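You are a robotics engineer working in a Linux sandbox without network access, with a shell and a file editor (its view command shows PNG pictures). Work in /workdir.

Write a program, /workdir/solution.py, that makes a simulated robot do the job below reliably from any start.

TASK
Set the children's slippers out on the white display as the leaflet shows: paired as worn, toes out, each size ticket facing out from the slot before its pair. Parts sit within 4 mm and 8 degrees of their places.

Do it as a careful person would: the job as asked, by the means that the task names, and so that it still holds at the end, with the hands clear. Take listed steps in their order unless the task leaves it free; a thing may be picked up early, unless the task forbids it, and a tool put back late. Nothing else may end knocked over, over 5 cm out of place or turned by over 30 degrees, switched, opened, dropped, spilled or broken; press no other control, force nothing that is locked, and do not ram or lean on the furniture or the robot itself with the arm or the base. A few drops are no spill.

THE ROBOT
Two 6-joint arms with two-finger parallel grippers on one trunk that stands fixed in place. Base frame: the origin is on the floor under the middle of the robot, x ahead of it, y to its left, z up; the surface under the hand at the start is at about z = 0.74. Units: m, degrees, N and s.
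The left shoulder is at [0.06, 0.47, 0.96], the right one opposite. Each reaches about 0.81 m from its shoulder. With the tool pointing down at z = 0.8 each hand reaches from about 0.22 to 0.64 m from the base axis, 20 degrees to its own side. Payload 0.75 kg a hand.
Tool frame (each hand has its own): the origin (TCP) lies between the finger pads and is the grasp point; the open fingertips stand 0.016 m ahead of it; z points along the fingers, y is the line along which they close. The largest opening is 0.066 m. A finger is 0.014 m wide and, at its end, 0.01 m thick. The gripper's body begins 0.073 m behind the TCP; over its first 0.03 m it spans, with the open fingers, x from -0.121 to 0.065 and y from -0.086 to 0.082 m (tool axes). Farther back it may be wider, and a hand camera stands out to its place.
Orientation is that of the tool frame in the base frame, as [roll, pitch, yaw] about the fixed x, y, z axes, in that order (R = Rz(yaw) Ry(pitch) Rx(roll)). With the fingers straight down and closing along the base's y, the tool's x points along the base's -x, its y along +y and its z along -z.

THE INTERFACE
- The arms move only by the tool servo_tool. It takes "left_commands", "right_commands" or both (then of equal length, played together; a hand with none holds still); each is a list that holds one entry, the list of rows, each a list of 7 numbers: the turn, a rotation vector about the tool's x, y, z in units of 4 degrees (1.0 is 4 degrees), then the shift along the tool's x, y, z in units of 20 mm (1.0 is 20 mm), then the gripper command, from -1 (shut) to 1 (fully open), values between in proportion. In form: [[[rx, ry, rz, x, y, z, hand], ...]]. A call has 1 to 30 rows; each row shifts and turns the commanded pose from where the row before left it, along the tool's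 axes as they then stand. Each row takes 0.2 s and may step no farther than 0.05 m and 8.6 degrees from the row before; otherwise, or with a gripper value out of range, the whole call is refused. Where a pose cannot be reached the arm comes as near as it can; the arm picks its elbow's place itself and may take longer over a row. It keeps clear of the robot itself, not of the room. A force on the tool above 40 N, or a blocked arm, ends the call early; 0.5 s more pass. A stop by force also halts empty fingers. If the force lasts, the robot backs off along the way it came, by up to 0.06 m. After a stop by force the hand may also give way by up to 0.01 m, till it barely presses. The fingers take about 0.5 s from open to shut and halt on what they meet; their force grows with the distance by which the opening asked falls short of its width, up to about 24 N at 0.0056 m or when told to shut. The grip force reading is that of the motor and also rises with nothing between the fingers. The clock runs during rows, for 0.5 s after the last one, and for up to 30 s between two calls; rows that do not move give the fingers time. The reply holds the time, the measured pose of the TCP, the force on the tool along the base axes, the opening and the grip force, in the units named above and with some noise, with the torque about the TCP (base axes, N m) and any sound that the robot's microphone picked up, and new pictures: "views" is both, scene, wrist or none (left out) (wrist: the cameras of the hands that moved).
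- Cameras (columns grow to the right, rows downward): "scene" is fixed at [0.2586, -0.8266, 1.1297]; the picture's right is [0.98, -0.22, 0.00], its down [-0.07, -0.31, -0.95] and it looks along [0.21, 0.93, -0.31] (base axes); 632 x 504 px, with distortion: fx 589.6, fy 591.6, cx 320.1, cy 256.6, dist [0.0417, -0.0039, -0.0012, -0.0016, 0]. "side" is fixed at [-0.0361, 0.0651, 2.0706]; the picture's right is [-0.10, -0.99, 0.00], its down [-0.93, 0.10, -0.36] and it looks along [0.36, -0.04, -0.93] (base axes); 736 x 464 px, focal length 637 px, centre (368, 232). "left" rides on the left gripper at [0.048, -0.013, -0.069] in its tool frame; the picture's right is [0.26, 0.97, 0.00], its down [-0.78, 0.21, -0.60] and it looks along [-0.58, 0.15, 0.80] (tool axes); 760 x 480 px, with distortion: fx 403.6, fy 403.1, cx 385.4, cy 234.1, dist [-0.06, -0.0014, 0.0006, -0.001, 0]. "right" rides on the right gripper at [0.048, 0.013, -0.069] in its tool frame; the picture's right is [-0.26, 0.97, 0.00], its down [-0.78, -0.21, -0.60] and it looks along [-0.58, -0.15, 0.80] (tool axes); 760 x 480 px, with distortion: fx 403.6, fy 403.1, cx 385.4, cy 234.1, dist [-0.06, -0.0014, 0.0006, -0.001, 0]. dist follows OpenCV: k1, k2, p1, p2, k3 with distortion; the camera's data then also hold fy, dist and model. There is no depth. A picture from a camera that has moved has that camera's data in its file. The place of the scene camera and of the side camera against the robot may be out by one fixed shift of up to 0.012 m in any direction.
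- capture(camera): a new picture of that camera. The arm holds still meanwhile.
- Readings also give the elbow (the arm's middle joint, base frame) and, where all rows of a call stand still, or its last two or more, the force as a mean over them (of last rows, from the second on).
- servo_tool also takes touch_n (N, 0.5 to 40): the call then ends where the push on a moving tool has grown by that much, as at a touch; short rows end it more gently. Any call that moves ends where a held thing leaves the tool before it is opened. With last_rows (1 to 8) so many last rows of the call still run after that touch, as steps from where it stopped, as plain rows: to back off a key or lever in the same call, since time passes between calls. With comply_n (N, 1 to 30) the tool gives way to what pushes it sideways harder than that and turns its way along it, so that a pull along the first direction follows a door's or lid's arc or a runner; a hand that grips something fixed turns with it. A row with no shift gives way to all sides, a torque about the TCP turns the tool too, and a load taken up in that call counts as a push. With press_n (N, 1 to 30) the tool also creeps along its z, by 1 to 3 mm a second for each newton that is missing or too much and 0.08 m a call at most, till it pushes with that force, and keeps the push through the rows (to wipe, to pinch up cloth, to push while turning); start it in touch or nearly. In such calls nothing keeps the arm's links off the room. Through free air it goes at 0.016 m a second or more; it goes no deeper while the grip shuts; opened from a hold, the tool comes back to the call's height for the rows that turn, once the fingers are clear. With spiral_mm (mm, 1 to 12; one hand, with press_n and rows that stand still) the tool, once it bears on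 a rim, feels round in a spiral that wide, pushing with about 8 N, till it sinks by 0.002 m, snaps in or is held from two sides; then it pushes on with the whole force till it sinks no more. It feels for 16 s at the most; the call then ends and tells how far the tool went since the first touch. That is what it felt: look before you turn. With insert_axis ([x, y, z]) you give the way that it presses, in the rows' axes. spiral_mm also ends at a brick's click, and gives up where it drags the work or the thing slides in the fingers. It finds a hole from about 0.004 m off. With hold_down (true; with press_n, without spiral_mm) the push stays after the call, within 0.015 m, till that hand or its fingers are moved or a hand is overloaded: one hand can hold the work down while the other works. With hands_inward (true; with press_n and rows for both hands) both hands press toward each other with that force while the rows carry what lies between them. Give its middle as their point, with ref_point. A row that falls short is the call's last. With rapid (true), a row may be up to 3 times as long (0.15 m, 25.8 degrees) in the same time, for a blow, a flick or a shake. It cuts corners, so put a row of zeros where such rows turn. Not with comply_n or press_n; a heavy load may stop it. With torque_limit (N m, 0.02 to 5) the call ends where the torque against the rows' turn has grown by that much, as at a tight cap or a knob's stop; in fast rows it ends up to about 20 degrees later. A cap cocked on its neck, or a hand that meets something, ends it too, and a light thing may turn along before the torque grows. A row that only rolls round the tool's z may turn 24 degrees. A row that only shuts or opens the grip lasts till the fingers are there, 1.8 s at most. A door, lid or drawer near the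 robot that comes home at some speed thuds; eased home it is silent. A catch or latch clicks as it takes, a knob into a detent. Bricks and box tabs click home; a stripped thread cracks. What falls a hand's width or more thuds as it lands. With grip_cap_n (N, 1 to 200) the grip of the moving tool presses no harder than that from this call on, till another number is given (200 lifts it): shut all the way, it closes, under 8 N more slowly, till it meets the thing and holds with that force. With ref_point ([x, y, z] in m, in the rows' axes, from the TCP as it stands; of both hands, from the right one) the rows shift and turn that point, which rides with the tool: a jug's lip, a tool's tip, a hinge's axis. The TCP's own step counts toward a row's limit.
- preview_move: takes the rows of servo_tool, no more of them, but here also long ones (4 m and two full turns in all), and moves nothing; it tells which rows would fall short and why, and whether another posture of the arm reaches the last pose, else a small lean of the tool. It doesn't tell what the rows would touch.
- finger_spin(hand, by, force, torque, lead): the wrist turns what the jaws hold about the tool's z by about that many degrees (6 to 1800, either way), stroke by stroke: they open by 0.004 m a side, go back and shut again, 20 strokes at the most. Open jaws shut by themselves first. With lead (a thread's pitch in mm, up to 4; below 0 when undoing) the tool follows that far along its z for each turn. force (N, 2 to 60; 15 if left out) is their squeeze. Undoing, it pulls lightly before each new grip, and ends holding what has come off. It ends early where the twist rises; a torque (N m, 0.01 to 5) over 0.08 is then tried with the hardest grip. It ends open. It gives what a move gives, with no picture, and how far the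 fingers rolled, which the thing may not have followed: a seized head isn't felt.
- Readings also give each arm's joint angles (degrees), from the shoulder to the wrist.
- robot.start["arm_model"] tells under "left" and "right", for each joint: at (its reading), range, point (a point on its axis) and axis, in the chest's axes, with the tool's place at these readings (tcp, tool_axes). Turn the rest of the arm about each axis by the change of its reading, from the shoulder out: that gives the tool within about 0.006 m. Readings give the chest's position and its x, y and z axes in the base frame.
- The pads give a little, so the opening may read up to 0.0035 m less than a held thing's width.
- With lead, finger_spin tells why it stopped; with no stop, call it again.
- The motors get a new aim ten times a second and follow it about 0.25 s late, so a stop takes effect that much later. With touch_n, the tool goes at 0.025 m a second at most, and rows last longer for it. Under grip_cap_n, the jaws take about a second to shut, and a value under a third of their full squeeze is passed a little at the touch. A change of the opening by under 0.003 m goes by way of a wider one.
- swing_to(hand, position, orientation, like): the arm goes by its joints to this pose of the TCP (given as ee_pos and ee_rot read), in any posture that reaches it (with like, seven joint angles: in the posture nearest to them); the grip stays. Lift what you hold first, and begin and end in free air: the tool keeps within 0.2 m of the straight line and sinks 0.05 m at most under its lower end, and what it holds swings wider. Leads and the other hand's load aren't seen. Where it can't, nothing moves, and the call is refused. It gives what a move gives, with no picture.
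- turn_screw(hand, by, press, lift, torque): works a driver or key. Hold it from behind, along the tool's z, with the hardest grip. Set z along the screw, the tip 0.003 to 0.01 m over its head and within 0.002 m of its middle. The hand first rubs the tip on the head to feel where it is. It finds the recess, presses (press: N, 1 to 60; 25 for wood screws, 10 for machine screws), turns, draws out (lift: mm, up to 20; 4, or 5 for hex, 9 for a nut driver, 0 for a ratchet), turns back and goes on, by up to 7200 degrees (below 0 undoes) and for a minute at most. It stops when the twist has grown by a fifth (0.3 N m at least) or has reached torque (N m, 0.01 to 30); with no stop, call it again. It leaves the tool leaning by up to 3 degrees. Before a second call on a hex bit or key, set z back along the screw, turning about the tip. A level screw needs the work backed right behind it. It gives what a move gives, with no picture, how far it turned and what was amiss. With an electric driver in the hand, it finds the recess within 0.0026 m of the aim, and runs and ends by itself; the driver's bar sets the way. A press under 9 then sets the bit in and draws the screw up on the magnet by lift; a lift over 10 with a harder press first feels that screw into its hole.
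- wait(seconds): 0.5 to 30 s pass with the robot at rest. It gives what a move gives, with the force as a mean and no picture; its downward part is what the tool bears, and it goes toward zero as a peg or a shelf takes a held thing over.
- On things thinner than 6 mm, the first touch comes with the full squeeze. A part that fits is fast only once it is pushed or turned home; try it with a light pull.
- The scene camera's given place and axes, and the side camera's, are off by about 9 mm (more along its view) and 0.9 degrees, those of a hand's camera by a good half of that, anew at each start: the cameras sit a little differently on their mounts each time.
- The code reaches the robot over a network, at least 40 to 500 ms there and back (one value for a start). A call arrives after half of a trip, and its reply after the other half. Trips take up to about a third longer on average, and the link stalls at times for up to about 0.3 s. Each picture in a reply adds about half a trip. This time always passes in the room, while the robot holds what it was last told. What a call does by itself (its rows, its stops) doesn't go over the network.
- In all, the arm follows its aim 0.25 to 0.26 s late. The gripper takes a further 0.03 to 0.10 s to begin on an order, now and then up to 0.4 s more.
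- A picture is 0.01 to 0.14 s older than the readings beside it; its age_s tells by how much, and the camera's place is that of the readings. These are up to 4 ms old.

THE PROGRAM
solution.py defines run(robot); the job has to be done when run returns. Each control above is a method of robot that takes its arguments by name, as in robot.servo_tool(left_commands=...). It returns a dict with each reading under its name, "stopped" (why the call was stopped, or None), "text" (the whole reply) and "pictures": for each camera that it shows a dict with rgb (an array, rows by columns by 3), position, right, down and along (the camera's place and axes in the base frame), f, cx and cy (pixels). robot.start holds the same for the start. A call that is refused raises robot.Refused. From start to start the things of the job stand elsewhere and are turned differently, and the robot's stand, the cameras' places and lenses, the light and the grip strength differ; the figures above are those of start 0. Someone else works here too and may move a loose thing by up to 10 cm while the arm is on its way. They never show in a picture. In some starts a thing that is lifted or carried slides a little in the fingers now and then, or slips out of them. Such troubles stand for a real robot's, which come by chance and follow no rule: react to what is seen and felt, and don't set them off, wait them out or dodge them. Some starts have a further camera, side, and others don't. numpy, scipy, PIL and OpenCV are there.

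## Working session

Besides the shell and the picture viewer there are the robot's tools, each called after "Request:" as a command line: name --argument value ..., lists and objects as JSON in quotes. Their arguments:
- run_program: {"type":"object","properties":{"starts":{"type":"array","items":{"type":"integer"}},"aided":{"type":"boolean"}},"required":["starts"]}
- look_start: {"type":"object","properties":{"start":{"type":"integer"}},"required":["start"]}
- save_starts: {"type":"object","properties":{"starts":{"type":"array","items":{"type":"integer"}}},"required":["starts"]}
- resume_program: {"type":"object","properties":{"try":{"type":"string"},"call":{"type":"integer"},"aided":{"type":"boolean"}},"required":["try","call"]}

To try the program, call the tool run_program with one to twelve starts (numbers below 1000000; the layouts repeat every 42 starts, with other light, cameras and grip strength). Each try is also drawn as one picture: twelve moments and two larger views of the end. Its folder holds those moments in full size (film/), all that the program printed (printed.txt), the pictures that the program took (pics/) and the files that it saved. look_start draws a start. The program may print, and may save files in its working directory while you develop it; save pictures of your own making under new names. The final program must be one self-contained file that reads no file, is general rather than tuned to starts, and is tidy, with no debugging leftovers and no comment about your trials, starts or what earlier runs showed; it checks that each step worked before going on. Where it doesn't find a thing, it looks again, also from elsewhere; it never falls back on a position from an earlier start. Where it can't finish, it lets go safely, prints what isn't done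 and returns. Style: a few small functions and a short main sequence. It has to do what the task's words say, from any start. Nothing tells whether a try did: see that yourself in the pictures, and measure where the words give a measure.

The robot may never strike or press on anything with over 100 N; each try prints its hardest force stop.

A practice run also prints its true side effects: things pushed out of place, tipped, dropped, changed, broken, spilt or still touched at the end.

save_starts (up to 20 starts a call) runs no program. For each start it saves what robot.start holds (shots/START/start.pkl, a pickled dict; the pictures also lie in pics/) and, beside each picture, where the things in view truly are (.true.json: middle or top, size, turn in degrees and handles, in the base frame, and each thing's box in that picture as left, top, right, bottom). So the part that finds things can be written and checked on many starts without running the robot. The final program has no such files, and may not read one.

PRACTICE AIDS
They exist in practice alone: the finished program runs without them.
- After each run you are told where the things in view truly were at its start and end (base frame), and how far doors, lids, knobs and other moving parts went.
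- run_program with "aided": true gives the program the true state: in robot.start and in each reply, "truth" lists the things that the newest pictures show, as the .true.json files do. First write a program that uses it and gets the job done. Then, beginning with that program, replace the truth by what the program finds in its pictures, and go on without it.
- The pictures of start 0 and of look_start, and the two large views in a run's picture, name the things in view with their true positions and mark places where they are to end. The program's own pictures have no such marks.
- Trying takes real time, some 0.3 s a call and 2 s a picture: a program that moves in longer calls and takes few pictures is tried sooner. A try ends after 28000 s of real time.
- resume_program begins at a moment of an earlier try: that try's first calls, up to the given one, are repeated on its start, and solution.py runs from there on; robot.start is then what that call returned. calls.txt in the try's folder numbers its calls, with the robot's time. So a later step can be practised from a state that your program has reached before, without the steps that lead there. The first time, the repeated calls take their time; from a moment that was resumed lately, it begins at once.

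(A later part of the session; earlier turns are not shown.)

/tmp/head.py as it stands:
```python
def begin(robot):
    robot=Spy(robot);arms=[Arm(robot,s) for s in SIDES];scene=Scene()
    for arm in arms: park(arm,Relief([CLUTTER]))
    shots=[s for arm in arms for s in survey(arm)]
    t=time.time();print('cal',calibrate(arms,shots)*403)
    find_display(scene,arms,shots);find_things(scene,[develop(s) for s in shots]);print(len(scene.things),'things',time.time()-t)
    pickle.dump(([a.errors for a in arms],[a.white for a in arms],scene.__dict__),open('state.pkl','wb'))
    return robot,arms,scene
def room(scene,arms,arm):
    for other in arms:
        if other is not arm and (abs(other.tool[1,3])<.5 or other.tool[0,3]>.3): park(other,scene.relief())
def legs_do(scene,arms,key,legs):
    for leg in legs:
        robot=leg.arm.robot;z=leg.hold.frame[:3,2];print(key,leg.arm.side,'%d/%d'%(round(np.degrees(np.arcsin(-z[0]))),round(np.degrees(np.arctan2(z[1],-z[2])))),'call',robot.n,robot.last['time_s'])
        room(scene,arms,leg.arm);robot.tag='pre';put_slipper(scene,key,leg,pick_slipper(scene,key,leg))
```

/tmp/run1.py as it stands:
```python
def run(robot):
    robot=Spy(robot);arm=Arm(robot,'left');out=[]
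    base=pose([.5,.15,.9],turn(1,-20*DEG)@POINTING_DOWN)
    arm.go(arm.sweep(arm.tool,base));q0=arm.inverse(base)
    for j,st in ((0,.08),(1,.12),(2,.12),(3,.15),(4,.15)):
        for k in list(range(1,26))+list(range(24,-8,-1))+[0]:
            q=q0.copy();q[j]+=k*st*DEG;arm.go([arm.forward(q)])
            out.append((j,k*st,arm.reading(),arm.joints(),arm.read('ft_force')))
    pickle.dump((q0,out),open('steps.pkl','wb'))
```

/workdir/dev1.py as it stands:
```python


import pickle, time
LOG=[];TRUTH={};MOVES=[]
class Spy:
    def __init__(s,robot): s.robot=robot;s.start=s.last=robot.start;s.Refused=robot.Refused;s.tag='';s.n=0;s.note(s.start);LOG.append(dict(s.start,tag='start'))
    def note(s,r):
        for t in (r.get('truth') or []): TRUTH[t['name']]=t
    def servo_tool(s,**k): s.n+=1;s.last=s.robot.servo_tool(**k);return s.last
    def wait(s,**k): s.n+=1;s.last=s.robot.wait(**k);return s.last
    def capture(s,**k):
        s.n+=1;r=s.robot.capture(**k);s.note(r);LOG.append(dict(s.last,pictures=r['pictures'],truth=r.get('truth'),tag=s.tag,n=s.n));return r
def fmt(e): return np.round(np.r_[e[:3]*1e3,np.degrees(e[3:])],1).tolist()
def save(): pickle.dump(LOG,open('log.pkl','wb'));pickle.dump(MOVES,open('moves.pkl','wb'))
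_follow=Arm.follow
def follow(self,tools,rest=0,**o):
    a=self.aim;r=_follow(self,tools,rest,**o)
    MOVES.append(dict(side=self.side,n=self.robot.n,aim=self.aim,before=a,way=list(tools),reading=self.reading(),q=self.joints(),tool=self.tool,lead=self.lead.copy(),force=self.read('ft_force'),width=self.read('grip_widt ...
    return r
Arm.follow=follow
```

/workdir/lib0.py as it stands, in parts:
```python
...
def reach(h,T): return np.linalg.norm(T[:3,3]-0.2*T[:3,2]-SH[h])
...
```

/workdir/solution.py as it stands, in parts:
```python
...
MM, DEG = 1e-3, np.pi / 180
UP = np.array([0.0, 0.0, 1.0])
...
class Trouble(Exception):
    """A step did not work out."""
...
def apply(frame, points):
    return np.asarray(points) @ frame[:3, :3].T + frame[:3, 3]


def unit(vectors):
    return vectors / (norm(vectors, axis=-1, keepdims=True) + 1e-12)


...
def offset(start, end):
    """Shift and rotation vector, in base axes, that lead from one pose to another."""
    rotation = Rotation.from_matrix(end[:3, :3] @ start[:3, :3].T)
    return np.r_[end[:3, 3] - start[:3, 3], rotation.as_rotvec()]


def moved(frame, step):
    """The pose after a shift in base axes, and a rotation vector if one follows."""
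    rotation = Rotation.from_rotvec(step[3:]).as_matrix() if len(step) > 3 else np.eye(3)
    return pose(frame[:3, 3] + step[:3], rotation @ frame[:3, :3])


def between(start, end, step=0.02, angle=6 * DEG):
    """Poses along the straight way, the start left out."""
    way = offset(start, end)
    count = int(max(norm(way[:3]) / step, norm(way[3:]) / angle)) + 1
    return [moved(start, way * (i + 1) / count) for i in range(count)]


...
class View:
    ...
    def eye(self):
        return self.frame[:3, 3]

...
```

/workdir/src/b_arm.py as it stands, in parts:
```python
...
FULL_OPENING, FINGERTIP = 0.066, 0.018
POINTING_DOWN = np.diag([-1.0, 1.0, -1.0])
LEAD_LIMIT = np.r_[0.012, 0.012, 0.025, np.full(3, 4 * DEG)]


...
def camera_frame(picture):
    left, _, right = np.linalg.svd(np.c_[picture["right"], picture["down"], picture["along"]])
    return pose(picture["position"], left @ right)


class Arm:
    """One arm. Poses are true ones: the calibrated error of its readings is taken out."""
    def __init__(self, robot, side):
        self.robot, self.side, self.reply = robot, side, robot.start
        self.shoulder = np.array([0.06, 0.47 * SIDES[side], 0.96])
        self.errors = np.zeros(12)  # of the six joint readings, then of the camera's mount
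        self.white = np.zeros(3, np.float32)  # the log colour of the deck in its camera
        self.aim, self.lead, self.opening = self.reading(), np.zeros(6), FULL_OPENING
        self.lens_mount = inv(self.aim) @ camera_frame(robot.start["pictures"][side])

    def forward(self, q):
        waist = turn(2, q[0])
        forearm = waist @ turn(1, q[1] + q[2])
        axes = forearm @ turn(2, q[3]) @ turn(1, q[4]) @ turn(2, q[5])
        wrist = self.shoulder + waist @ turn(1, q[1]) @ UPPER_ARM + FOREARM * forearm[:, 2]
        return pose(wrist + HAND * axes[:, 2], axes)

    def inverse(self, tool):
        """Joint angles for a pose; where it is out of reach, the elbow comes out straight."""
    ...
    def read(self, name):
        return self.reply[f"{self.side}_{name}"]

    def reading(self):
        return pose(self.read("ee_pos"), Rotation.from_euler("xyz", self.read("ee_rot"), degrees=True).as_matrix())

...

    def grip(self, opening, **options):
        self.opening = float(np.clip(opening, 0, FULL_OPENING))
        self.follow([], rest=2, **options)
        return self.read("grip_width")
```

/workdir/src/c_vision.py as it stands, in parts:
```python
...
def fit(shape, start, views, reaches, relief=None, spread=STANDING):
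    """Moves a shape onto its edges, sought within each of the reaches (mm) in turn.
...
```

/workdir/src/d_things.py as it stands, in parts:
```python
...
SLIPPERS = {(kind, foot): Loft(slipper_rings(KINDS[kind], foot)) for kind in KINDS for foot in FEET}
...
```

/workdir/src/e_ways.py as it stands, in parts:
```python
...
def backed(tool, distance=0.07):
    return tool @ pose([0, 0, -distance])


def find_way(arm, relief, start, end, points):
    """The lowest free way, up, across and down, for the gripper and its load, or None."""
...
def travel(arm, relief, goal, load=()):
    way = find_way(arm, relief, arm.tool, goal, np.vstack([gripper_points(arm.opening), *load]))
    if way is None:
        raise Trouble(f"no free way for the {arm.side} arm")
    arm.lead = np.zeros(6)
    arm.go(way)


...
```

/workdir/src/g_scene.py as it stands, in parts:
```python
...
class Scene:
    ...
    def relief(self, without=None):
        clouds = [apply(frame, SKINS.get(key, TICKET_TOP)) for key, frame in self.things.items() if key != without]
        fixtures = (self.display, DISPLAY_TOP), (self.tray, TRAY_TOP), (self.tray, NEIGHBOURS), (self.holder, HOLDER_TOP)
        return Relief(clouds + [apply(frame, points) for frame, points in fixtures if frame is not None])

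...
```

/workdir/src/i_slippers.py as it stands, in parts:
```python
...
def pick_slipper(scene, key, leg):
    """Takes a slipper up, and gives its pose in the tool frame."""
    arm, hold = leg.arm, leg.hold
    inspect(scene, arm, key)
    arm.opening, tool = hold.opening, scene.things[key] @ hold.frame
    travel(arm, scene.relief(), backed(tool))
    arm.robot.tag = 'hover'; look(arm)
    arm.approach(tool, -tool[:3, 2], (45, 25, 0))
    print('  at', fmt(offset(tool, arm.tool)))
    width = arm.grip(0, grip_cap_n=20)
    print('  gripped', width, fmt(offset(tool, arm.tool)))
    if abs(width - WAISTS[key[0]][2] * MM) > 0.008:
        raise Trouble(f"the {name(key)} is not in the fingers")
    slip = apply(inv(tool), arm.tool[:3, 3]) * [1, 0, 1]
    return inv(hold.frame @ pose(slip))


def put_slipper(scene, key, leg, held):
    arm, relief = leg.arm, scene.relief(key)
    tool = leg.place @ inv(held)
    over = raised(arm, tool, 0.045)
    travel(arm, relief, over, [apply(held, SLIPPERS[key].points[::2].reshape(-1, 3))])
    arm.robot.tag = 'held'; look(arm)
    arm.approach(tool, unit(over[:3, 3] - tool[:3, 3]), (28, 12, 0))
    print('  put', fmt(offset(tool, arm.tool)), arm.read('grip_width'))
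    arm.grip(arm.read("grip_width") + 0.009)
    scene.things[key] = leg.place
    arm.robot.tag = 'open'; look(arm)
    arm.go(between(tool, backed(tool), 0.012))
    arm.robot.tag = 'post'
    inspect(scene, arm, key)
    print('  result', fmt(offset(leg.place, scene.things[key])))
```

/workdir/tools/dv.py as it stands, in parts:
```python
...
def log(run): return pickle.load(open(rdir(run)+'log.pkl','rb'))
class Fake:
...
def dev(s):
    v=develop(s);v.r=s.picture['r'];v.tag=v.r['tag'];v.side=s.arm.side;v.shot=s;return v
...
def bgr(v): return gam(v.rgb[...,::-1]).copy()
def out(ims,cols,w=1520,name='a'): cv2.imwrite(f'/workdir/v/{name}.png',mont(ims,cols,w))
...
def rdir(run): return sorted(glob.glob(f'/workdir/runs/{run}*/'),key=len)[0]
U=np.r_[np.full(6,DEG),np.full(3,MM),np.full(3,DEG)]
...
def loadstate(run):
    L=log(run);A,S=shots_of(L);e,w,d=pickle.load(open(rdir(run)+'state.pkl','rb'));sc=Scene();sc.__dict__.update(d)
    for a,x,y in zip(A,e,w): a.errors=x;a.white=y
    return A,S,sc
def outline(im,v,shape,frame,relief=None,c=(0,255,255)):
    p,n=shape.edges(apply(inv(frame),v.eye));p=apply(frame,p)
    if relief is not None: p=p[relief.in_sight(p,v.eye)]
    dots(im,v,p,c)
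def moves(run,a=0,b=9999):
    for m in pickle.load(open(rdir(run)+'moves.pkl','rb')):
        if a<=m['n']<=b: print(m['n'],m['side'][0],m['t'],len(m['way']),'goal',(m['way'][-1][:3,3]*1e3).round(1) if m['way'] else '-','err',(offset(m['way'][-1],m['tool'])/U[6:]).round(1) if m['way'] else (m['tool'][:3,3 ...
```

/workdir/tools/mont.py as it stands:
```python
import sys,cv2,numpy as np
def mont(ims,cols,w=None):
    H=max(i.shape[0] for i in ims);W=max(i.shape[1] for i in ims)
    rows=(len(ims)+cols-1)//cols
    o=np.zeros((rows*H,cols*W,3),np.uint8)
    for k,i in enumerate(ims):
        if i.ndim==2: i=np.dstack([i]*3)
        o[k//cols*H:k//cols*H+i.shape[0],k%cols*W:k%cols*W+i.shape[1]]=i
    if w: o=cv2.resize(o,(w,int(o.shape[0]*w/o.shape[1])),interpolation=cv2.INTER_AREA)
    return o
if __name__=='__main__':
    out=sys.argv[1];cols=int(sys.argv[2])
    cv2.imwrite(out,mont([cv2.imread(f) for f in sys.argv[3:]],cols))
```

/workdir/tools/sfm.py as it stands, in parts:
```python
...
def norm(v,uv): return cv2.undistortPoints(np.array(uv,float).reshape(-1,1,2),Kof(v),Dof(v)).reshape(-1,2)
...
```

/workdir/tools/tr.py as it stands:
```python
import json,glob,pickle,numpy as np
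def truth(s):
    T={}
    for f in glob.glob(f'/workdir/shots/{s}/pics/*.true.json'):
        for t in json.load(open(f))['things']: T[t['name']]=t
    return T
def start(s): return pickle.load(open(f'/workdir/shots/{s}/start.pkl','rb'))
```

```bash
cd /workdir; python3 - <<'EOF'
import re
s=open('src/b_arm.py').read()
s=s.replace('''LEAD_LIMIT = np.r_[0.012, 0.012, 0.025, np.full(3, 4 * DEG)]
''','''# How far the soft joints lie off their command, by weight and by friction, at half a metre's reach.
SAG = np.array([0, 1.0, 0.4, 0, 0, 0]) * DEG
FRICTION = np.array([0.05, 0.7, 0.38, 0.2, 0.25, 0.2]) * DEG
FINE_JOINTS = np.eye(6)[[0, 3, 4]]
''')
s=s.replace('''        self.aim, self.lead, self.opening = self.reading(), np.zeros(6), FULL_OPENING
        self.lens_mount = inv(self.aim) @ camera_frame(robot.start["pictures"][side])
''','''        self.lens_mount = inv(self.reading()) @ camera_frame(robot.start["pictures"][side])
        self.aim = self.forward(self.inverse(self.reading()) - 0.6 * SAG)  # the pose commanded
        self.goal, self.opening = self.reading(), FULL_OPENING  # the true pose that this is meant to give
        self.sense, self.lead = np.zeros(6), np.zeros(6)  # the way each joint last turned, and its learnt lag
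''')
a=s.index('    def follow(');b=s.index('    def grip(')
s=s[:a]+'''    def aim_for(self, tool):
        """The pose to command next, so that the tool comes to this one."""
        q, load = self.inverse(tool), np.ones(6)
        load[1] = norm((tool[:3, 3] - self.shoulder)[:2]) / 0.5
        self.sense, self.goal = np.clip(self.sense + (q - self.inverse(self.goal)) / (0.3 * DEG), -1, 1), tool
        return self.forward(q - self.errors[:6] + self.lead + load * (FRICTION * self.sense - SAG))

    def follow(self, tools, rest=0, **options):
        """Moves through these poses. Tells whether it got through without a stop."""
        rows, grip = [], self.opening / FULL_OPENING * 2 - 1
        for tool in tools:
            for aim in between(self.aim, self.aim_for(tool), 0.045, 8.3 * DEG):
                step = offset(np.eye(4), inv(self.aim) @ aim)
                rows.append([*(step[3:] / (4 * DEG)).tolist(), *(step[:3] / 0.02).tolist(), grip])
                self.aim = aim
        rows += [[0.0] * 6 + [grip]] * rest
        for first in range(0, len(rows), 30):
            self.reply = self.robot.servo_tool(**{f"{self.side}_commands": [rows[first:first + 30]]}, **options)
            if self.reply["stopped"]:
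                self.aim, self.goal, self.lead = self.reading(), self.tool, np.zeros(6)
                return False
        return True

    def go(self, tools, **options):
        if not self.follow(tools, **options):
            raise Trouble(f"the {self.side} arm was stopped: {self.reply['stopped']}")

    def slide(self, tool, step=0.012):
        self.go(between(self.goal, tool, step))

    def approach(self, tool, away, gaps):
        """Comes to a pose from one direction, and learns the joints' lag at these mm before it."""
        for gap in gaps:
            self.slide(moved(tool, gap * MM * away))
            self.lead += 0.7 * np.clip(self.inverse(self.goal) - self.inverse(self.tool), -2 * DEG, 2 * DEG)
        self.slide(tool)

    def trim(self, ways, within, point=(0, 0, 0)):
        """Brings a point of the tool onto its goal along some directions, by the joints that stick least."""
        q, target = self.inverse(self.goal), apply(self.goal, point)
        slopes = np.array([ways @ (apply(self.forward(q + 1e-4 * joint), point) - target) / 1e-4 for joint in FINE_JOINTS])
        for _ in range(6):
            error = ways @ (target - apply(self.tool, point))
            if norm(error) < within:
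                return True
            self.lead += 0.7 * np.clip(error, -0.003, 0.003) @ np.linalg.pinv(slopes) @ FINE_JOINTS
            self.go([self.goal])
        return False

'''+s[b:]
open('src/b_arm.py','w').write(s)
s=open('src/e_ways.py').read()
s=s.replace("find_way(arm, relief, arm.tool, goal,","find_way(arm, relief, arm.goal, goal,")
s=s.replace("    arm.lead = np.zeros(6)\n    arm.go(way)","    arm.lead = np.zeros(6)\n    arm.go(way)")
open('src/e_ways.py','w').write(s)
s=open('src/i_slippers.py').read()
s=s.replace("arm.approach(tool, -tool[:3, 2], (45, 25, 0))","arm.approach(tool, -tool[:3, 2], (45, 22))\n    arm.trim(tool[:3, 1:2].T, 0.001)")
s=s.replace("arm.approach(tool, unit(over[:3, 3] - tool[:3, 3]), (28, 12, 0))","arm.approach(tool, unit(over[:3, 3] - tool[:3, 3]), (28, 12))\n    arm.trim(np.eye(3)[:2], 0.001)")
s=s.replace("arm.go(between(tool, backed(tool), 0.012))","arm.slide(backed(tool))")
s=s.replace("tool = leg.place @ inv(held)","tool = moved(leg.place @ inv(held), 0.001 * UP)")
open('src/i_slippers.py','w').write(s)
EOF
sed -i "s/'lead',(m\['lead'\]\[:3\]\*1e3).round(1)/'lead',(m['lead']\/DEG).round(1)/" tools/dv.py
cp runs/019_start11/solution.py /tmp/old.py; sed -n '/^SEEN=.35/,$p' /tmp/old.py > /tmp/run1.py; cat src/[a-y]_*.py dev1.py /tmp/head.py /tmp/run1.py > solution.py; python3 -c "import solution"
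```

```text
(no output)
```

Request:
run_program --starts '[0,17]' --aided true

```text
start 0: the program ran to its end; ended at 781 s after 409 calls; force stops 0; side effects: none; picture: runs/021_start0/film.png
truly, at the start (base frame, m): small right-foot pink mule middle [0.387, 0.242, 0.765], turned -95.0 degrees; small left-foot pink mule middle [0.388, -0.049, 0.765], turned 96.0 degrees; pink size ticket middle [0.597, -0.337, 0.767], turned -90.0 degrees; small right-foot purple rabbit slipper middle [0.388, -0.242, 0.768], turned 85.0 degrees; small left-foot purple rabbit slipper middle [0.387, 0.049, 0.768], turned -86.0 degrees; purple size ticket middle [0.525, -0.338, 0.767], turned -90.0 degrees; small right-foot black cat slipper middle [0.388, -0.146, 0.769], turned -93.0 degrees; small left-foot black cat slipper middle [0.387, 0.339, 0.77], turned 94.0 degrees; black size ticket middle [0.633, -0.337, 0.767], turned -90.0 degrees; small right-foot grey bear slipper middle [0.387, 0.146, 0.773], turned 88.0 degrees; small left-foot grey bear slipper middle [0.388, -0.339, 0.773], turned -88.0 degrees; grey size ticket middle [0.561, -0.338, 0.767], turned -90.0 degrees; long carton tray middle [0.387, 0.0, 0.753], turned -90.0 degrees; ticket holder middle [0.579, -0.338, 0.75], turned -90.0 degrees
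truly, at the end (base frame, m): small right-foot pink mule middle [0.597, 0.311, 0.791], turned -94.0 degrees; small left-foot pink mule middle [0.388, -0.049, 0.765], turned 96.0 degrees; pink size ticket middle [0.597, -0.337, 0.767], turned -90.0 degrees; small right-foot purple rabbit slipper middle [0.388, -0.242, 0.768], turned 85.0 degrees; small left-foot purple rabbit slipper middle [0.586, 0.125, 0.794], turned -88.0 degrees; purple size ticket middle [0.525, -0.338, 0.767], turned -90.0 degrees; small right-foot black cat slipper middle [0.597, -0.007, 0.795], turned -91.0 degrees; small left-foot black cat slipper middle [0.387, 0.339, 0.77], turned 94.0 degrees; black size ticket middle [0.633, -0.337, 0.767], turned -90.0 degrees; small right-foot grey bear slipper middle [0.598, -0.162, 0.799], turned -90.0 degrees; small left-foot grey bear slipper middle [0.388, -0.339, 0.773], turned -88.0 degrees; grey size ticket middle [0.561, -0.338, 0.767], turned -90.0 degrees; ticket holder middle [0.579, -0.338, 0.75], turned -90.0 degrees; long carton tray middle [0.388, 0.0, 0.753], turned -90.0 degrees; red-dot baby slipper middle [0.36, 0.475, 0.756], turned -87.0 degrees; slipper leaflet middle [0.834, 0.046, 0.873], turned -93.0 degrees
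truly, parts that move: pink gift box right front ear turns from 90 (shut) to 0 (open) degrees: -0 at the start, -0 to -0 on the way, -0 at the end; pink gift box right inner wall turns from 90 (shut) to 0 (open) degrees: 0 at the start, 0 to 0 on the way, 0 at the end; pink gift box right wall top turns from 90 (shut) to 0 (open) degrees: 0 at the start, 0 to 0 on the way, 0 at the end; pink gift box right back ear turns from 90 (shut) to 0 (open) degrees: 0 at the start, 0 to 0 on the way, 0 at the end; pink gift box right outer wall turns from 90 (shut) to 0 (open) degrees: 0 at the start, 0 to 0 on the way, 0 at the end; pink gift box right lid wing turns from 90 (shut) to 0 (open) degrees: 0 at the start, 0 to 0 on the way, 0 at the end
cal 0.23794943931147372
12 things 39.762150287628174
('purple', 'left') left 12/0 call 84 169.3
  at [-0.6, 0.9, 0.2, 0.3, -0.1, -0.1]
  gripped 0.0558 [0.9, 0.3, 0.1, -0.1, -0.3, 0.2]
  put [-0.3, -0.9, -1.1, 0.1, 0.4, 0.1] 0.0558
  result [-0.2, -1.2, 0.0, 0.0, 0.0, 0.4]
('pink', 'right') left 0/0 call 106 241.8
  at [0.9, -1.0, -0.0, -0.1, -0.1, 0.1]
  gripped 0.0528 [-0.0, -0.8, -1.3, -0.1, -0.0, 0.1]
  put [-0.0, 0.5, 1.0, 0.0, 0.0, -0.1] 0.0528
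  result [1.9, -1.5, 0.0, 0.0, -0.0, -0.4]
('black', 'right') right 34/-12 call 126 273.8
  at [0.1, 0.8, 0.5, -0.0, -0.1, 0.3]
  gripped 0.0588 [0.5, 1.1, 0.5, 0.2, -0.3, 0.1]
  put [0.2, 0.0, -0.5, -0.2, -0.2, -0.1] 0.0588
  result [-0.1, -2.6, 0.0, 0.0, 0.0, 0.7]
('grey', 'right') left 0/0 call 149 320.8
  at [0.6, -1.0, 0.9, -0.1, -0.2, -0.0]
  gripped 0.0587 [0.6, -1.4, 0.5, 0.0, -0.3, -0.0]
  put [0.8, 0.2, 0.5, -0.1, -0.1, 0.1] 0.0587
  result [1.2, -1.2, 0.0, 0.0, 0.0, 1.5]
('grey', 'right') right 12/0 call 172 368.3
  at [5.7, -0.4, -1.8, 0.1, -0.1, -0.6]
  gripped 0.0567 [5.9, 0.0, -2.1, 0.4, -0.1, -0.6]
  put [1.0, -0.2, -0.3, -0.3, -0.1, -0.4] 0.0566
  result [-2.1, -0.5, 0.0, 0.0, 0.0, 0.9]
left 41 views
right 25 views

start 17: the program ran to its end; ended at 357 s after 182 calls; force stops 0; side effects: none; picture: runs/021_start17/film.png
truly, at the start (base frame, m): small right-foot pink mule middle [0.369, 0.246, 0.765], turned -95.0 degrees; small left-foot pink mule middle [0.371, -0.045, 0.765], turned 96.0 degrees; pink size ticket middle [0.644, -0.358, 0.767], turned -91.0 degrees; small right-foot purple rabbit slipper middle [0.372, -0.238, 0.768], turned 85.0 degrees; small left-foot purple rabbit slipper middle [0.371, 0.052, 0.768], turned -86.0 degrees; purple size ticket middle [0.572, -0.357, 0.767], turned -91.0 degrees; small right-foot black cat slipper middle [0.372, -0.142, 0.769], turned -93.0 degrees; small left-foot black cat slipper middle [0.369, 0.343, 0.77], turned 94.0 degrees; black size ticket middle [0.68, -0.359, 0.767], turned -91.0 degrees; small right-foot grey bear slipper middle [0.37, 0.15, 0.773], turned 88.0 degrees; small left-foot grey bear slipper middle [0.373, -0.335, 0.773], turned -88.0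 degrees; grey size ticket middle [0.608, -0.358, 0.767], turned -91.0 degrees; long carton tray middle [0.371, 0.004, 0.753], turned -90.0 degrees; red-dot baby slipper middle [0.36, 0.475, 0.756], turned -87.0 degrees
truly, at the end (base frame, m): small right-foot pink mule middle [0.597, 0.31, 0.791], turned -93.0 degrees; small left-foot pink mule middle [0.371, -0.045, 0.765], turned 96.0 degrees; pink size ticket middle [0.644, -0.358, 0.767], turned -91.0 degrees; small right-foot purple rabbit slipper middle [0.372, -0.239, 0.768], turned 85.0 degrees; small left-foot purple rabbit slipper middle [0.599, 0.155, 0.794], turned -87.0 degrees; purple size ticket middle [0.572, -0.357, 0.767], turned -91.0 degrees; small right-foot black cat slipper middle [0.596, -0.008, 0.795], turned -91.0 degrees; small left-foot black cat slipper middle [0.369, 0.343, 0.77], turned 94.0 degrees; black size ticket middle [0.68, -0.359, 0.767], turned -91.0 degrees; small right-foot grey bear slipper middle [0.376, 0.044, 0.773], turned -89.0 degrees; small left-foot grey bear slipper middle [0.373, -0.335, 0.773], turned -88.0 degrees; grey size ticket middle [0.608, -0.358, 0.767], turned -91.0 degrees; long carton tray middle [0.371, 0.004, 0.753], turned -90.0 degrees; red-dot baby slipper middle [0.36, 0.475, 0.756], turned -87.0 degrees; pink gift box right front ear middle [0.312, 0.633, 0.741], turned to -0.0 degrees (shut 90.0, open 0.0); pink gift box right inner wall middle [0.403, 0.559, 0.741], turned to 0.0 degrees (shut 90.0, open 0.0)
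truly, parts that move: pink gift box right front ear turns from 90 (shut) to 0 (open) degrees: -0 at the start, -0 to -0 on the way, -0 at the end; pink gift box right inner wall turns from 90 (shut) to 0 (open) degrees: 0 at the start, 0 to 0 on the way, 0 at the end; pink gift box right wall top turns from 90 (shut) to 0 (open) degrees: 0 at the start, 0 to 0 on the way, 0 at the end; pink gift box right back ear turns from 90 (shut) to 0 (open) degrees: 0 at the start, 0 to 0 on the way, 0 at the end; pink gift box right outer wall turns from 90 (shut) to 0 (open) degrees: 0 at the start, 0 to 0 on the way, 0 at the end
cal 0.28482439380147195
12 things 38.561177015304565
('purple', 'left') left 12/0 call 84 152.6
  at [-0.1, -0.5, 0.7, -0.2, 0.1, 0.2]
  gripped 0.0562 [1.3, -1.4, 0.9, -0.3, -0.0, 0.2]
  put [0.3, -0.1, 0.5, -0.2, -0.1, 0.1] 0.0562
  result [0.1, 0.0, -0.0, -0.0, 0.0, 0.3]
('pink', 'right') left 0/0 call 104 215.6
  at [-0.4, 0.1, -2.2, 0.1, 0.1, -0.2]
  gripped 0.0531 [-0.2, 0.5, -2.3, 0.1, 0.1, -0.2]
  put [-0.3, -0.4, -0.2, -0.0, 0.3, -0.2] 0.0531
  result [-0.4, -1.1, -0.1, -0.0, 0.0, 0.0]
('black', 'right') right 42/-12 call 125 245.5
  at [0.3, -0.2, -0.6, 0.2, 0.4, 0.2]
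  gripped 0.0601 [0.7, 0.4, -0.4, 0.3, 0.4, 0.0]
  put [0.4, 0.4, 2.7, 0.1, -0.4, 0.1] 0.0587
  result [-1.1, -2.3, 0.1, -0.0, 0.0, 1.7]
('grey', 'right') left 0/0 call 146 285.6
  at [0.5, -0.9, 0.1, 0.2, -0.1, -0.2]
  gripped 0.0588 [0.1, -0.9, -0.3, 0.2, 0.0, -0.2]
  put [0.5, 0.7, 0.4, 0.1, -0.2, 0.3] 0.0588
  result [1.0, 0.1, 0.1, 0.0, 0.0, -0.1]
('grey', 'right') right 12/0 call 168 327.5
  at [4.0, 0.1, 0.8, 0.3, -0.4, -0.2]
  gripped 0.0581 [4.0, -0.5, 0.1, 0.2, -0.4, -0.2]
TROUBLE the right arm was stopped: stopped in row 9 (right hand): the held thing left the tool; the commanded pose is now the measured one
```

```bash
cd /workdir; cat >> tools/dv.py <<'EOF'
def timeline(run,tol=.0015):
    last={}
    for r in log(run):
        for t in r.get('truth') or []:
            n=t['name']
            if not('small' in n or 'ticket' in n or 'tray' in n): continue
            if n in last and (norm(np.subtract(t['centre'],last[n]['centre']))>tol or abs(t['yaw']-last[n]['yaw'])>1.5) and r['tag'] not in('held',): print(r.get('n'),r['tag'],n.replace('small ',''),last[n]['centre'],'->',t['centre'],t['yaw'],t.get('tilt'),'(seen',last[n]['n'],')')
            if r['tag'] not in('held',): last[n]=dict(t,n=r.get('n'))
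EOF
python3 - <<'EOF'
exec(open('/workdir/tools/dv.py').read())
timeline('021_start0');moves('021_start0',172,190);moves('021_start17',168)
print([(r['n'],r['tag'],[(t['centre'],t['tilt']) for t in r['truth'] if 'right-foot grey' in t['name']]) for r in log('021_start0') if r['tag'] in('held','open')])
EOF
```

```text
102 open left-foot purple rabbit slipper [0.387, 0.049, 0.768] -> [0.597, 0.154, 0.794] -88.0 0 (seen 90 )
122 open right-foot pink mule [0.387, 0.242, 0.765] -> [0.597, 0.311, 0.791] -94.0 0 (seen 111 )
145 open right-foot black cat slipper [0.388, -0.146, 0.769] -> [0.598, -0.005, 0.795] -92.0 0 (seen 132 )
149 post right-foot black cat slipper [0.598, -0.005, 0.795] -> [0.597, -0.007, 0.795] -91.0 0 (seen 145 )
168 open right-foot grey bear slipper [0.387, 0.146, 0.773] -> [0.39, 0.044, 0.773] -91.0 0 (seen 155 )
200 open right-foot grey bear slipper [0.39, 0.044, 0.773] -> [0.598, -0.162, 0.799] -90.0 0 (seen 178 )
223 tourpurple left-foot purple rabbit slipper [0.597, 0.154, 0.794] -> [0.586, 0.125, 0.794] -88.0 0 (seen 220 )
173 l 374.2 22 goal [ 280.  540. 1030.] err [-0.3 -3.3  0.2 -0.3 -0.2  0.2] lead [0. 0. 0. 0. 0. 0.] F [5.2, 2.0, 2.0] 0.0661 
174 r 380.2 25 goal [376.5  46.5 892.2] err [-2.2  5.4  0.2  0.3 -0.   0.3] lead [0. 0. 0. 0. 0. 0.] F [-4.9, -10.7, -0.7] 0.066 
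175 r 381.5 0 goal - err [375.3  51.9 892.6] lead [0. 0. 0. 0. 0. 0.] F [-3.0, -6.5, 0.3] 0.066 
177 r 388.4 27 goal [381.3  47.4 858.7] err [-1.1  1.2  1.5 -0.  -0.1  0.1] lead [0. 0. 0. 0. 0. 0.] F [-6.4, -13.4, -0.8] 0.066 
179 r 390.4 3 goal [386.3  47.5 834.2] err [-0.4  1.5  2.4  0.5 -0.2 -0.1] lead [0. 0. 0. 0. 0. 0.] F [0.3, 0.8, 3.4] 0.066 
180 r 391.7 2 goal [391.   47.5 811.7] err [-1.  -2.4 -3.  -0.4  0.4 -0.1] lead [-0.1  0.3 -0.3  0.   0.3 -0.2] F [-7.5, -12.3, 1.2] 0.066 
181 r 392.9 2 goal [395.4  47.5 790.1] err [ 0.6  5.   3.7  0.5 -0.2 -0. ] lead [-0.   0.4 -0.8 -0.1  0.4 -0.2] F [-8.3, -12.7, 2.5] 0.066 
182 r 394.0 1 goal [395.4  47.5 790.1] err [ 3.1  3.1  0.3  0.4 -0.2 -0.1] lead [-0.3  0.4 -0.8 -0.2  0.5 -0.2] F [0.3, 0.1, 1.0] 0.066 
183 r 395.0 1 goal [395.4  47.5 790.1] err [ 4.6  1.7  0.1  0.3 -0.1 -0.3] lead [-0.5  0.4 -0.8 -0.2  0.6 -0.2] F [2.5, 5.1, 1.2] 0.066 
184 r 396.2 1 goal [395.4  47.5 790.1] err [ 6.3 -1.9 -4.6 -0.1  0.  -0.5] lead [-0.7  0.4 -0.8 -0.3  0.7 -0.2] F [4.3, 6.9, 0.0] 0.066 
185 r 397.2 1 goal [395.4  47.5 790.1] err [ 6.3 -1.9 -4.6 -0.1  0.  -0.6] lead [-0.5  0.4 -0.8 -0.2  0.6 -0.2] F [-2.9, -4.6, -0.4] 0.066 
186 r 398.3 1 goal [395.4  47.5 790.1] err [ 5.7 -0.4 -1.8  0.1 -0.1 -0.6] lead [-0.3  0.4 -0.8 -0.2  0.5 -0.2] F [-5.9, -11.2, 0.6] 0.066 
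187 r 400.0 0 goal - err [401.3  47.5 788. ] lead [-0.3  0.4 -0.8 -0.2  0.5 -0.2] F [6.9, 11.4, 4.7] 0.0567 
188 r 404.5 18 goal [ 607.8 -157.9  860.3] err [ 0.2  0.9 -0.1  0.5 -0.1  0.3] lead [0. 0. 0. 0. 0. 0.] F [-12.3, -7.0, -0.6] 0.0565 
190 r 406.5 2 goal [ 609.  -157.2  843.3] err [-1.4  0.3 -3.1  0.2  0.5 -0.2] lead [0. 0. 0. 0. 0. 0.] F [-11.9, -7.6, -0.2] 0.0568 
169 l 333.0 22 goal [ 280.  540. 1030.] err [ 2.1 -0.9 -0.3  0.1 -0.3  0.1] lead [0. 0. 0. 0. 0. 0.] F [4.8, 1.5, 2.2] 0.0659 
170 r 338.8 25 goal [369.2  50.4 891.8] err [-4.4  3.8  3.9  0.2  0.1  0.4] lead [0. 0. 0. 0. 0. 0.] F [-3.3, -8.9, 1.0] 0.066 
171 r 339.8 0 goal - err [366.   53.8 896.2] lead [0. 0. 0. 0. 0. 0.] F [-4.3, -9.9, -0.1] 0.066 
173 r 346.3 27 goal [372.7  50.9 857.9] err [ 0.   1.6  1.5  0.3 -0.   0.1] lead [0. 0. 0. 0. 0. 0.] F [2.4, 3.6, 1.9] 0.066 
175 r 347.9 3 goal [377.8  50.9 833.5] err [-2.   0.8 -0.1 -0.   0.3 -0.3] lead [0. 0. 0. 0. 0. 0.] F [-3.3, -6.6, 2.8] 0.066 
176 r 348.9 2 goal [382.5  51.  810.9] err [-0.6  0.8  0.3  0.2  0.1  0. ] lead [-0.1 -0.1  0.3 -0.2 -0.3 -0.2] F [-3.4, -6.9, 1.4] 0.066 
177 r 350.0 2 goal [387.   51.1 789.4] err [ 0.7  1.9  2.6  0.3 -0.2  0.1] lead [-0.1 -0.1  0.3 -0.3 -0.3 -0.2] F [-4.9, -8.7, 2.0] 0.066 
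178 r 350.9 1 goal [387.   51.1 789.4] err [ 2.8  1.1  2.2  0.4 -0.2 -0.1] lead [-0.3 -0.1  0.3 -0.4 -0.2 -0.2] F [-6.8, -12.4, 1.8] 0.066 
179 r 351.8 1 goal [387.   51.1 789.4] err [ 3.1  1.4  2.1  0.5 -0.2 -0.1] lead [-0.4 -0.1  0.3 -0.4 -0.1 -0.2] F [-1.9, -3.8, 1.8] 0.066 
180 r 352.7 1 goal [387.   51.1 789.4] err [ 4.   0.1  0.8  0.3 -0.4 -0.2] lead [-0.5 -0.1  0.3 -0.4 -0.1 -0.2] F [-4.7, -9.2, 0.5] 0.066 
181 r 354.5 0 goal - err [391.   50.6 789.5] lead [-0.5 -0.1  0.3 -0.4 -0.1 -0.2] F [-1.3, -0.1, 1.6] 0.0581 
182 r 356.8 18 goal [ 605.5 -166.3  860.9] err [-215.1  208.5   22.4    0.3    0.5    2.1] lead [0. 0. 0. 0. 0. 0.] F [1.2, 5.9, 1.7] 0.0189 stopped in row 9 (right hand): the held thing left the tool;
[(96, 'held', [([0.387, 0.146, 0.773], 0)]), (102, 'open', [([0.387, 0.146, 0.773], 0)]), (117, 'held', [([0.387, 0.146, 0.773], 0)]), (122, 'open', [([0.387, 0.146, 0.773], 0)]), (139, 'held', [([0.387, 0.146, 0.773], 0)]), (145, 'open', [([0.387, 0.146, 0.773], 0)]), (162, 'held', [([0.391, 0.045, 0.82], 0)]), (168, 'open', [([0.39, 0.044, 0.773], 0)]), (189, 'held', [([0.594, -0.163, 0.845], 1)]), (200, 'open', [([0.598, -0.162, 0.799], 0)])]
```

```bash
cd /workdir; python3 - <<'EOF'
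exec(open('/workdir/tools/dv.py').read())
for run,lo,hi in (('021_start0',179,188),('021_start17',175,182),('021_start0',140,146),('021_start17',138,144)):
  a=Arm(Fake(start(0)),'right')
  for m in pickle.load(open(rdir(run)+'moves.pkl','rb')):
    if lo<=m['n']<=hi: print(m['n'],'read',m['q']/DEG,'cmd',a.inverse(m['aim'])/DEG,(offset(m['way'][-1],m['tool'])/U[6:])[:3] if m['way'] else '')
  print()
import glob
Q=np.array([m['q'] for f in glob.glob('runs/0[12]*/moves.pkl') for m in pickle.load(open(f,'rb'))])/DEG;print(np.sort(Q[:,1])[-20:],np.sort(Q[:,2])[:20])
EOF
```

```text
179 read [60.3 60.6 33.7 -9.5 80.  59. ] cmd [60.11 60.38 33.6  -9.35 80.06 59.02] [-0.41  1.52  2.4 ]
180 read [59.7 63.  34.1 -9.4 78.1 58.7] cmd [59.65 62.89 33.08 -9.41 78.22 58.84] [-1.03 -2.37 -3.04]
181 read [59.6 67.1 28.8 -9.5 78.2 58.6] cmd [59.33 65.48 31.1  -9.56 76.58 58.7 ] [0.61 5.03 3.7 ]
182 read [59.3 67.3 29.2 -9.5 77.7 58.4] cmd [59.07 65.48 31.1  -9.63 76.71 58.7 ] [3.13 3.05 0.3 ]
183 read [59.1 67.3 29.2 -9.5 77.8 58.4] cmd [58.81 65.48 31.1  -9.7  76.84 58.7 ] [4.56 1.67 0.09]
184 read [58.8 67.3 30.1 -9.5 77.4 58.4] cmd [58.67 65.48 31.1  -9.74 76.91 58.7 ] [ 6.33 -1.9  -4.62]
185 read [58.8 67.3 30.1 -9.5 77.4 58.5] cmd [58.84 65.48 31.1  -9.69 76.82 58.7 ] [ 6.33 -1.9  -4.62]
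186 read [58.9 67.3 29.5 -9.5 77.8 58.6] cmd [59.02 65.48 31.1  -9.64 76.73 58.7 ] [ 5.71 -0.41 -1.81]
187 read [58.9 67.1 29.9 -9.5 77.2 58.7] cmd [59.02 65.48 31.1  -9.64 76.73 58.7 ] 
188 read [30.7 62.2 26.  -5.2 81.4 28.7] cmd [30.73 62.29 24.11 -5.44 82.18 28.72] [ 0.16  0.89 -0.09]

175 read [ 63.   60.8  33.9 -13.2  82.2  66.9] cmd [ 62.84  60.14  34.41 -13.24  81.6   66.84] [-1.98  0.77 -0.12]
176 read [ 62.5  62.8  34.2 -13.2  79.7  66.5] cmd [ 62.35  62.21  34.48 -13.47  79.1   66.62] [-0.62  0.79  0.35]
177 read [ 62.1  65.5  32.6 -13.4  78.2  66.4] cmd [ 61.96  64.74  33.05 -13.69  77.45  66.54] [0.7  1.88 2.62]
178 read [ 61.9  65.7  32.3 -13.4  78.3  66.4] cmd [ 61.79  64.74  33.05 -13.73  77.54  66.54] [2.83 1.08 2.22]
179 read [ 61.9  65.7  32.4 -13.4  78.1  66.4] cmd [ 61.71  64.74  33.05 -13.75  77.58  66.54] [3.14 1.36 2.13]
180 read [ 61.8  65.7  32.6 -13.6  77.9  66.5] cmd [ 61.59  64.74  33.05 -13.78  77.64  66.54] [4.05 0.12 0.8 ]
181 read [ 61.8  65.6  32.9 -13.7  77.8  66.5] cmd [ 61.59  64.74  33.05 -13.78  77.64  66.54] 
182 read [ 61.3  58.5  28.8 -12.7  88.7  62.9] cmd [ 61.29  58.56  28.7  -12.74  88.87  62.88] [-215.12  208.46   22.39]

140 read [ 45.4  65.6  30.2 -19.1  54.2  54.1] cmd [ 45.21  65.66  28.65 -19.54  54.59  54.1 ] [-3.46  0.44 -2.98]
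141 read [ 45.3  67.6  28.4 -20.   53.7  54.9] cmd [ 45.11  67.15  28.45 -20.21  53.19  54.77] [0.48 0.8  2.24]
142 read [ 45.3  68.4  29.1 -20.5  52.1  55.6] cmd [ 45.02  67.79  29.71 -20.38  51.39  55.17] [0.94 0.95 2.43]
143 read [ 45.3  68.7  29.1 -20.5  52.2  55.5] cmd [ 45.03  67.79  29.71 -20.34  51.7   55.17] [ 0.25  0.02 -0.48]
144 read [ 45.3  68.6  29.3 -20.5  51.9  55.6] cmd [ 45.03  67.79  29.71 -20.34  51.7   55.17] 
146 read [ 47.   51.   52.8 -23.2  47.2  60.6] cmd [ 47.14  48.67  52.89 -23.5   47.02  60.57] [ 2.42 -1.48  1.12]

138 read [ 48.2  64.2  36.4 -35.1  49.   72. ] cmd [ 48.14  63.3   37.43 -35.97  47.95  72.78] [-0.19  0.09 -0.56]
139 read [ 48.2  65.   37.7 -36.6  46.6  73.9] cmd [ 48.15  64.48  38.2  -37.25  46.12  74.39] [0.45 0.24 2.78]
140 read [ 48.2  66.2  37.8 -37.6  45.6  74.8] cmd [ 48.17  65.9   37.98 -37.92  45.3   75.2 ] [0.44 0.41 2.68]
141 read [ 48.2  66.5  37.6 -37.3  45.6  74.7] cmd [ 48.17  65.9   37.98 -37.92  45.3   75.2 ] 
143 read [ 51.   50.1  59.9 -42.7  42.4  83.1] cmd [ 51.1   47.95  60.02 -43.48  42.23  83.77] [-0.46  0.48  1.13]
144 read [ 38.   51.7  44.5  12.8  51.  138.5] cmd [ 37.94  50.72  43.97  12.69  51.07 139.01] [-0.82  0.15 -4.24]

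[66.8 67.  67.  67.  67.  67.1 67.1 67.1 67.2 67.3 67.3 67.3 67.3 67.3 67.6 67.8 67.9 68.4 68.6 68.7] [20.5 21.1 23.3 23.5 23.9 24.  24.2 25.  25.  25.3 25.4 25.6 25.7 25.8 26.  26.1 26.1 26.4 26.4 26.6]
```

```bash
cd /workdir
cat > /tmp/t.py <<'EOF'
exec(open('/workdir/tools/dv.py').read())
A,S,sc=loadstate('021_start0');V=[dev(s) for s in S if s.picture['r']['tag'].startswith('tour')]
sc.things=pickle.load(open(rdir('021_start0')+'things.pkl','rb'));k=('purple','left');sc.things[k]=moved(sc.things[k],np.array([-.011,-.029,0]))
ims=[]
for k in [('purple','left'),('pink','right'),('black','right'),('grey','right')]:
    W=[v for v in V if v.tag=='tour'+k[0]];f=fit(SLIPPERS[k],sc.things[k],W,(4,3,2),sc.relief(k));sc.things[k]=f.frame
    d=[apply(inv(f.frame),v.eye)-[0,0,.025] for v in W];print(k,f.support,[(round(np.degrees(np.arccos(unit(x)[2]))),round(np.degrees(np.arctan2(x[1],x[0])))) for x in d])
    for v in sorted(W,key=lambda v:unit(apply(inv(f.frame),v.eye))[2])[:12:3]:
        im=bgr(v);outline(im,v,SLIPPERS[k],f.frame,c=(0,0,255));ims.append(im[20:340,200:560])
out(ims,4,1440,'tour')
pickle.dump(sc.things,open('tour_things.pkl','wb'))
EOF
python3 /tmp/t.py
```

```text
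('purple', 'left') 0.6438573854363552 [(62, -9), (64, -52), (46, -55), (16, 107), (28, -102), (46, -98), (47, -136), (37, -13), (18, -23), (34, 42), (56, 44), (9, -133), (67, -93), (56, 34), (35, 39), (58, -9), (36, 97)]
('pink', 'right') 0.7052161686575041 [(64, 1), (43, 1), (43, -43), (63, -43), (23, 2), (42, 46), (63, 45), (64, 94), (21, -99), (41, -94), (61, -93), (44, -139), (44, 96), (24, 99), (25, -179), (4, 163)]
('black', 'right') 0.7434860505906216 [(63, -44), (44, -43), (65, -1), (40, -95), (39, 1), (19, 2), (21, -100), (63, -93), (60, 41), (40, 38), (63, -4), (43, 90), (41, 2), (21, 4), (24, 89), (63, 86)]
('grey', 'right') 0.7040240451246257 [(63, -45), (62, 0), (40, -49), (33, -95), (60, 40), (40, 40), (43, -5), (63, -5), (20, -96), (44, 133), (43, 89), (63, 89), (24, 91), (40, -46), (59, -47), (21, 7), (2, 88)]
```

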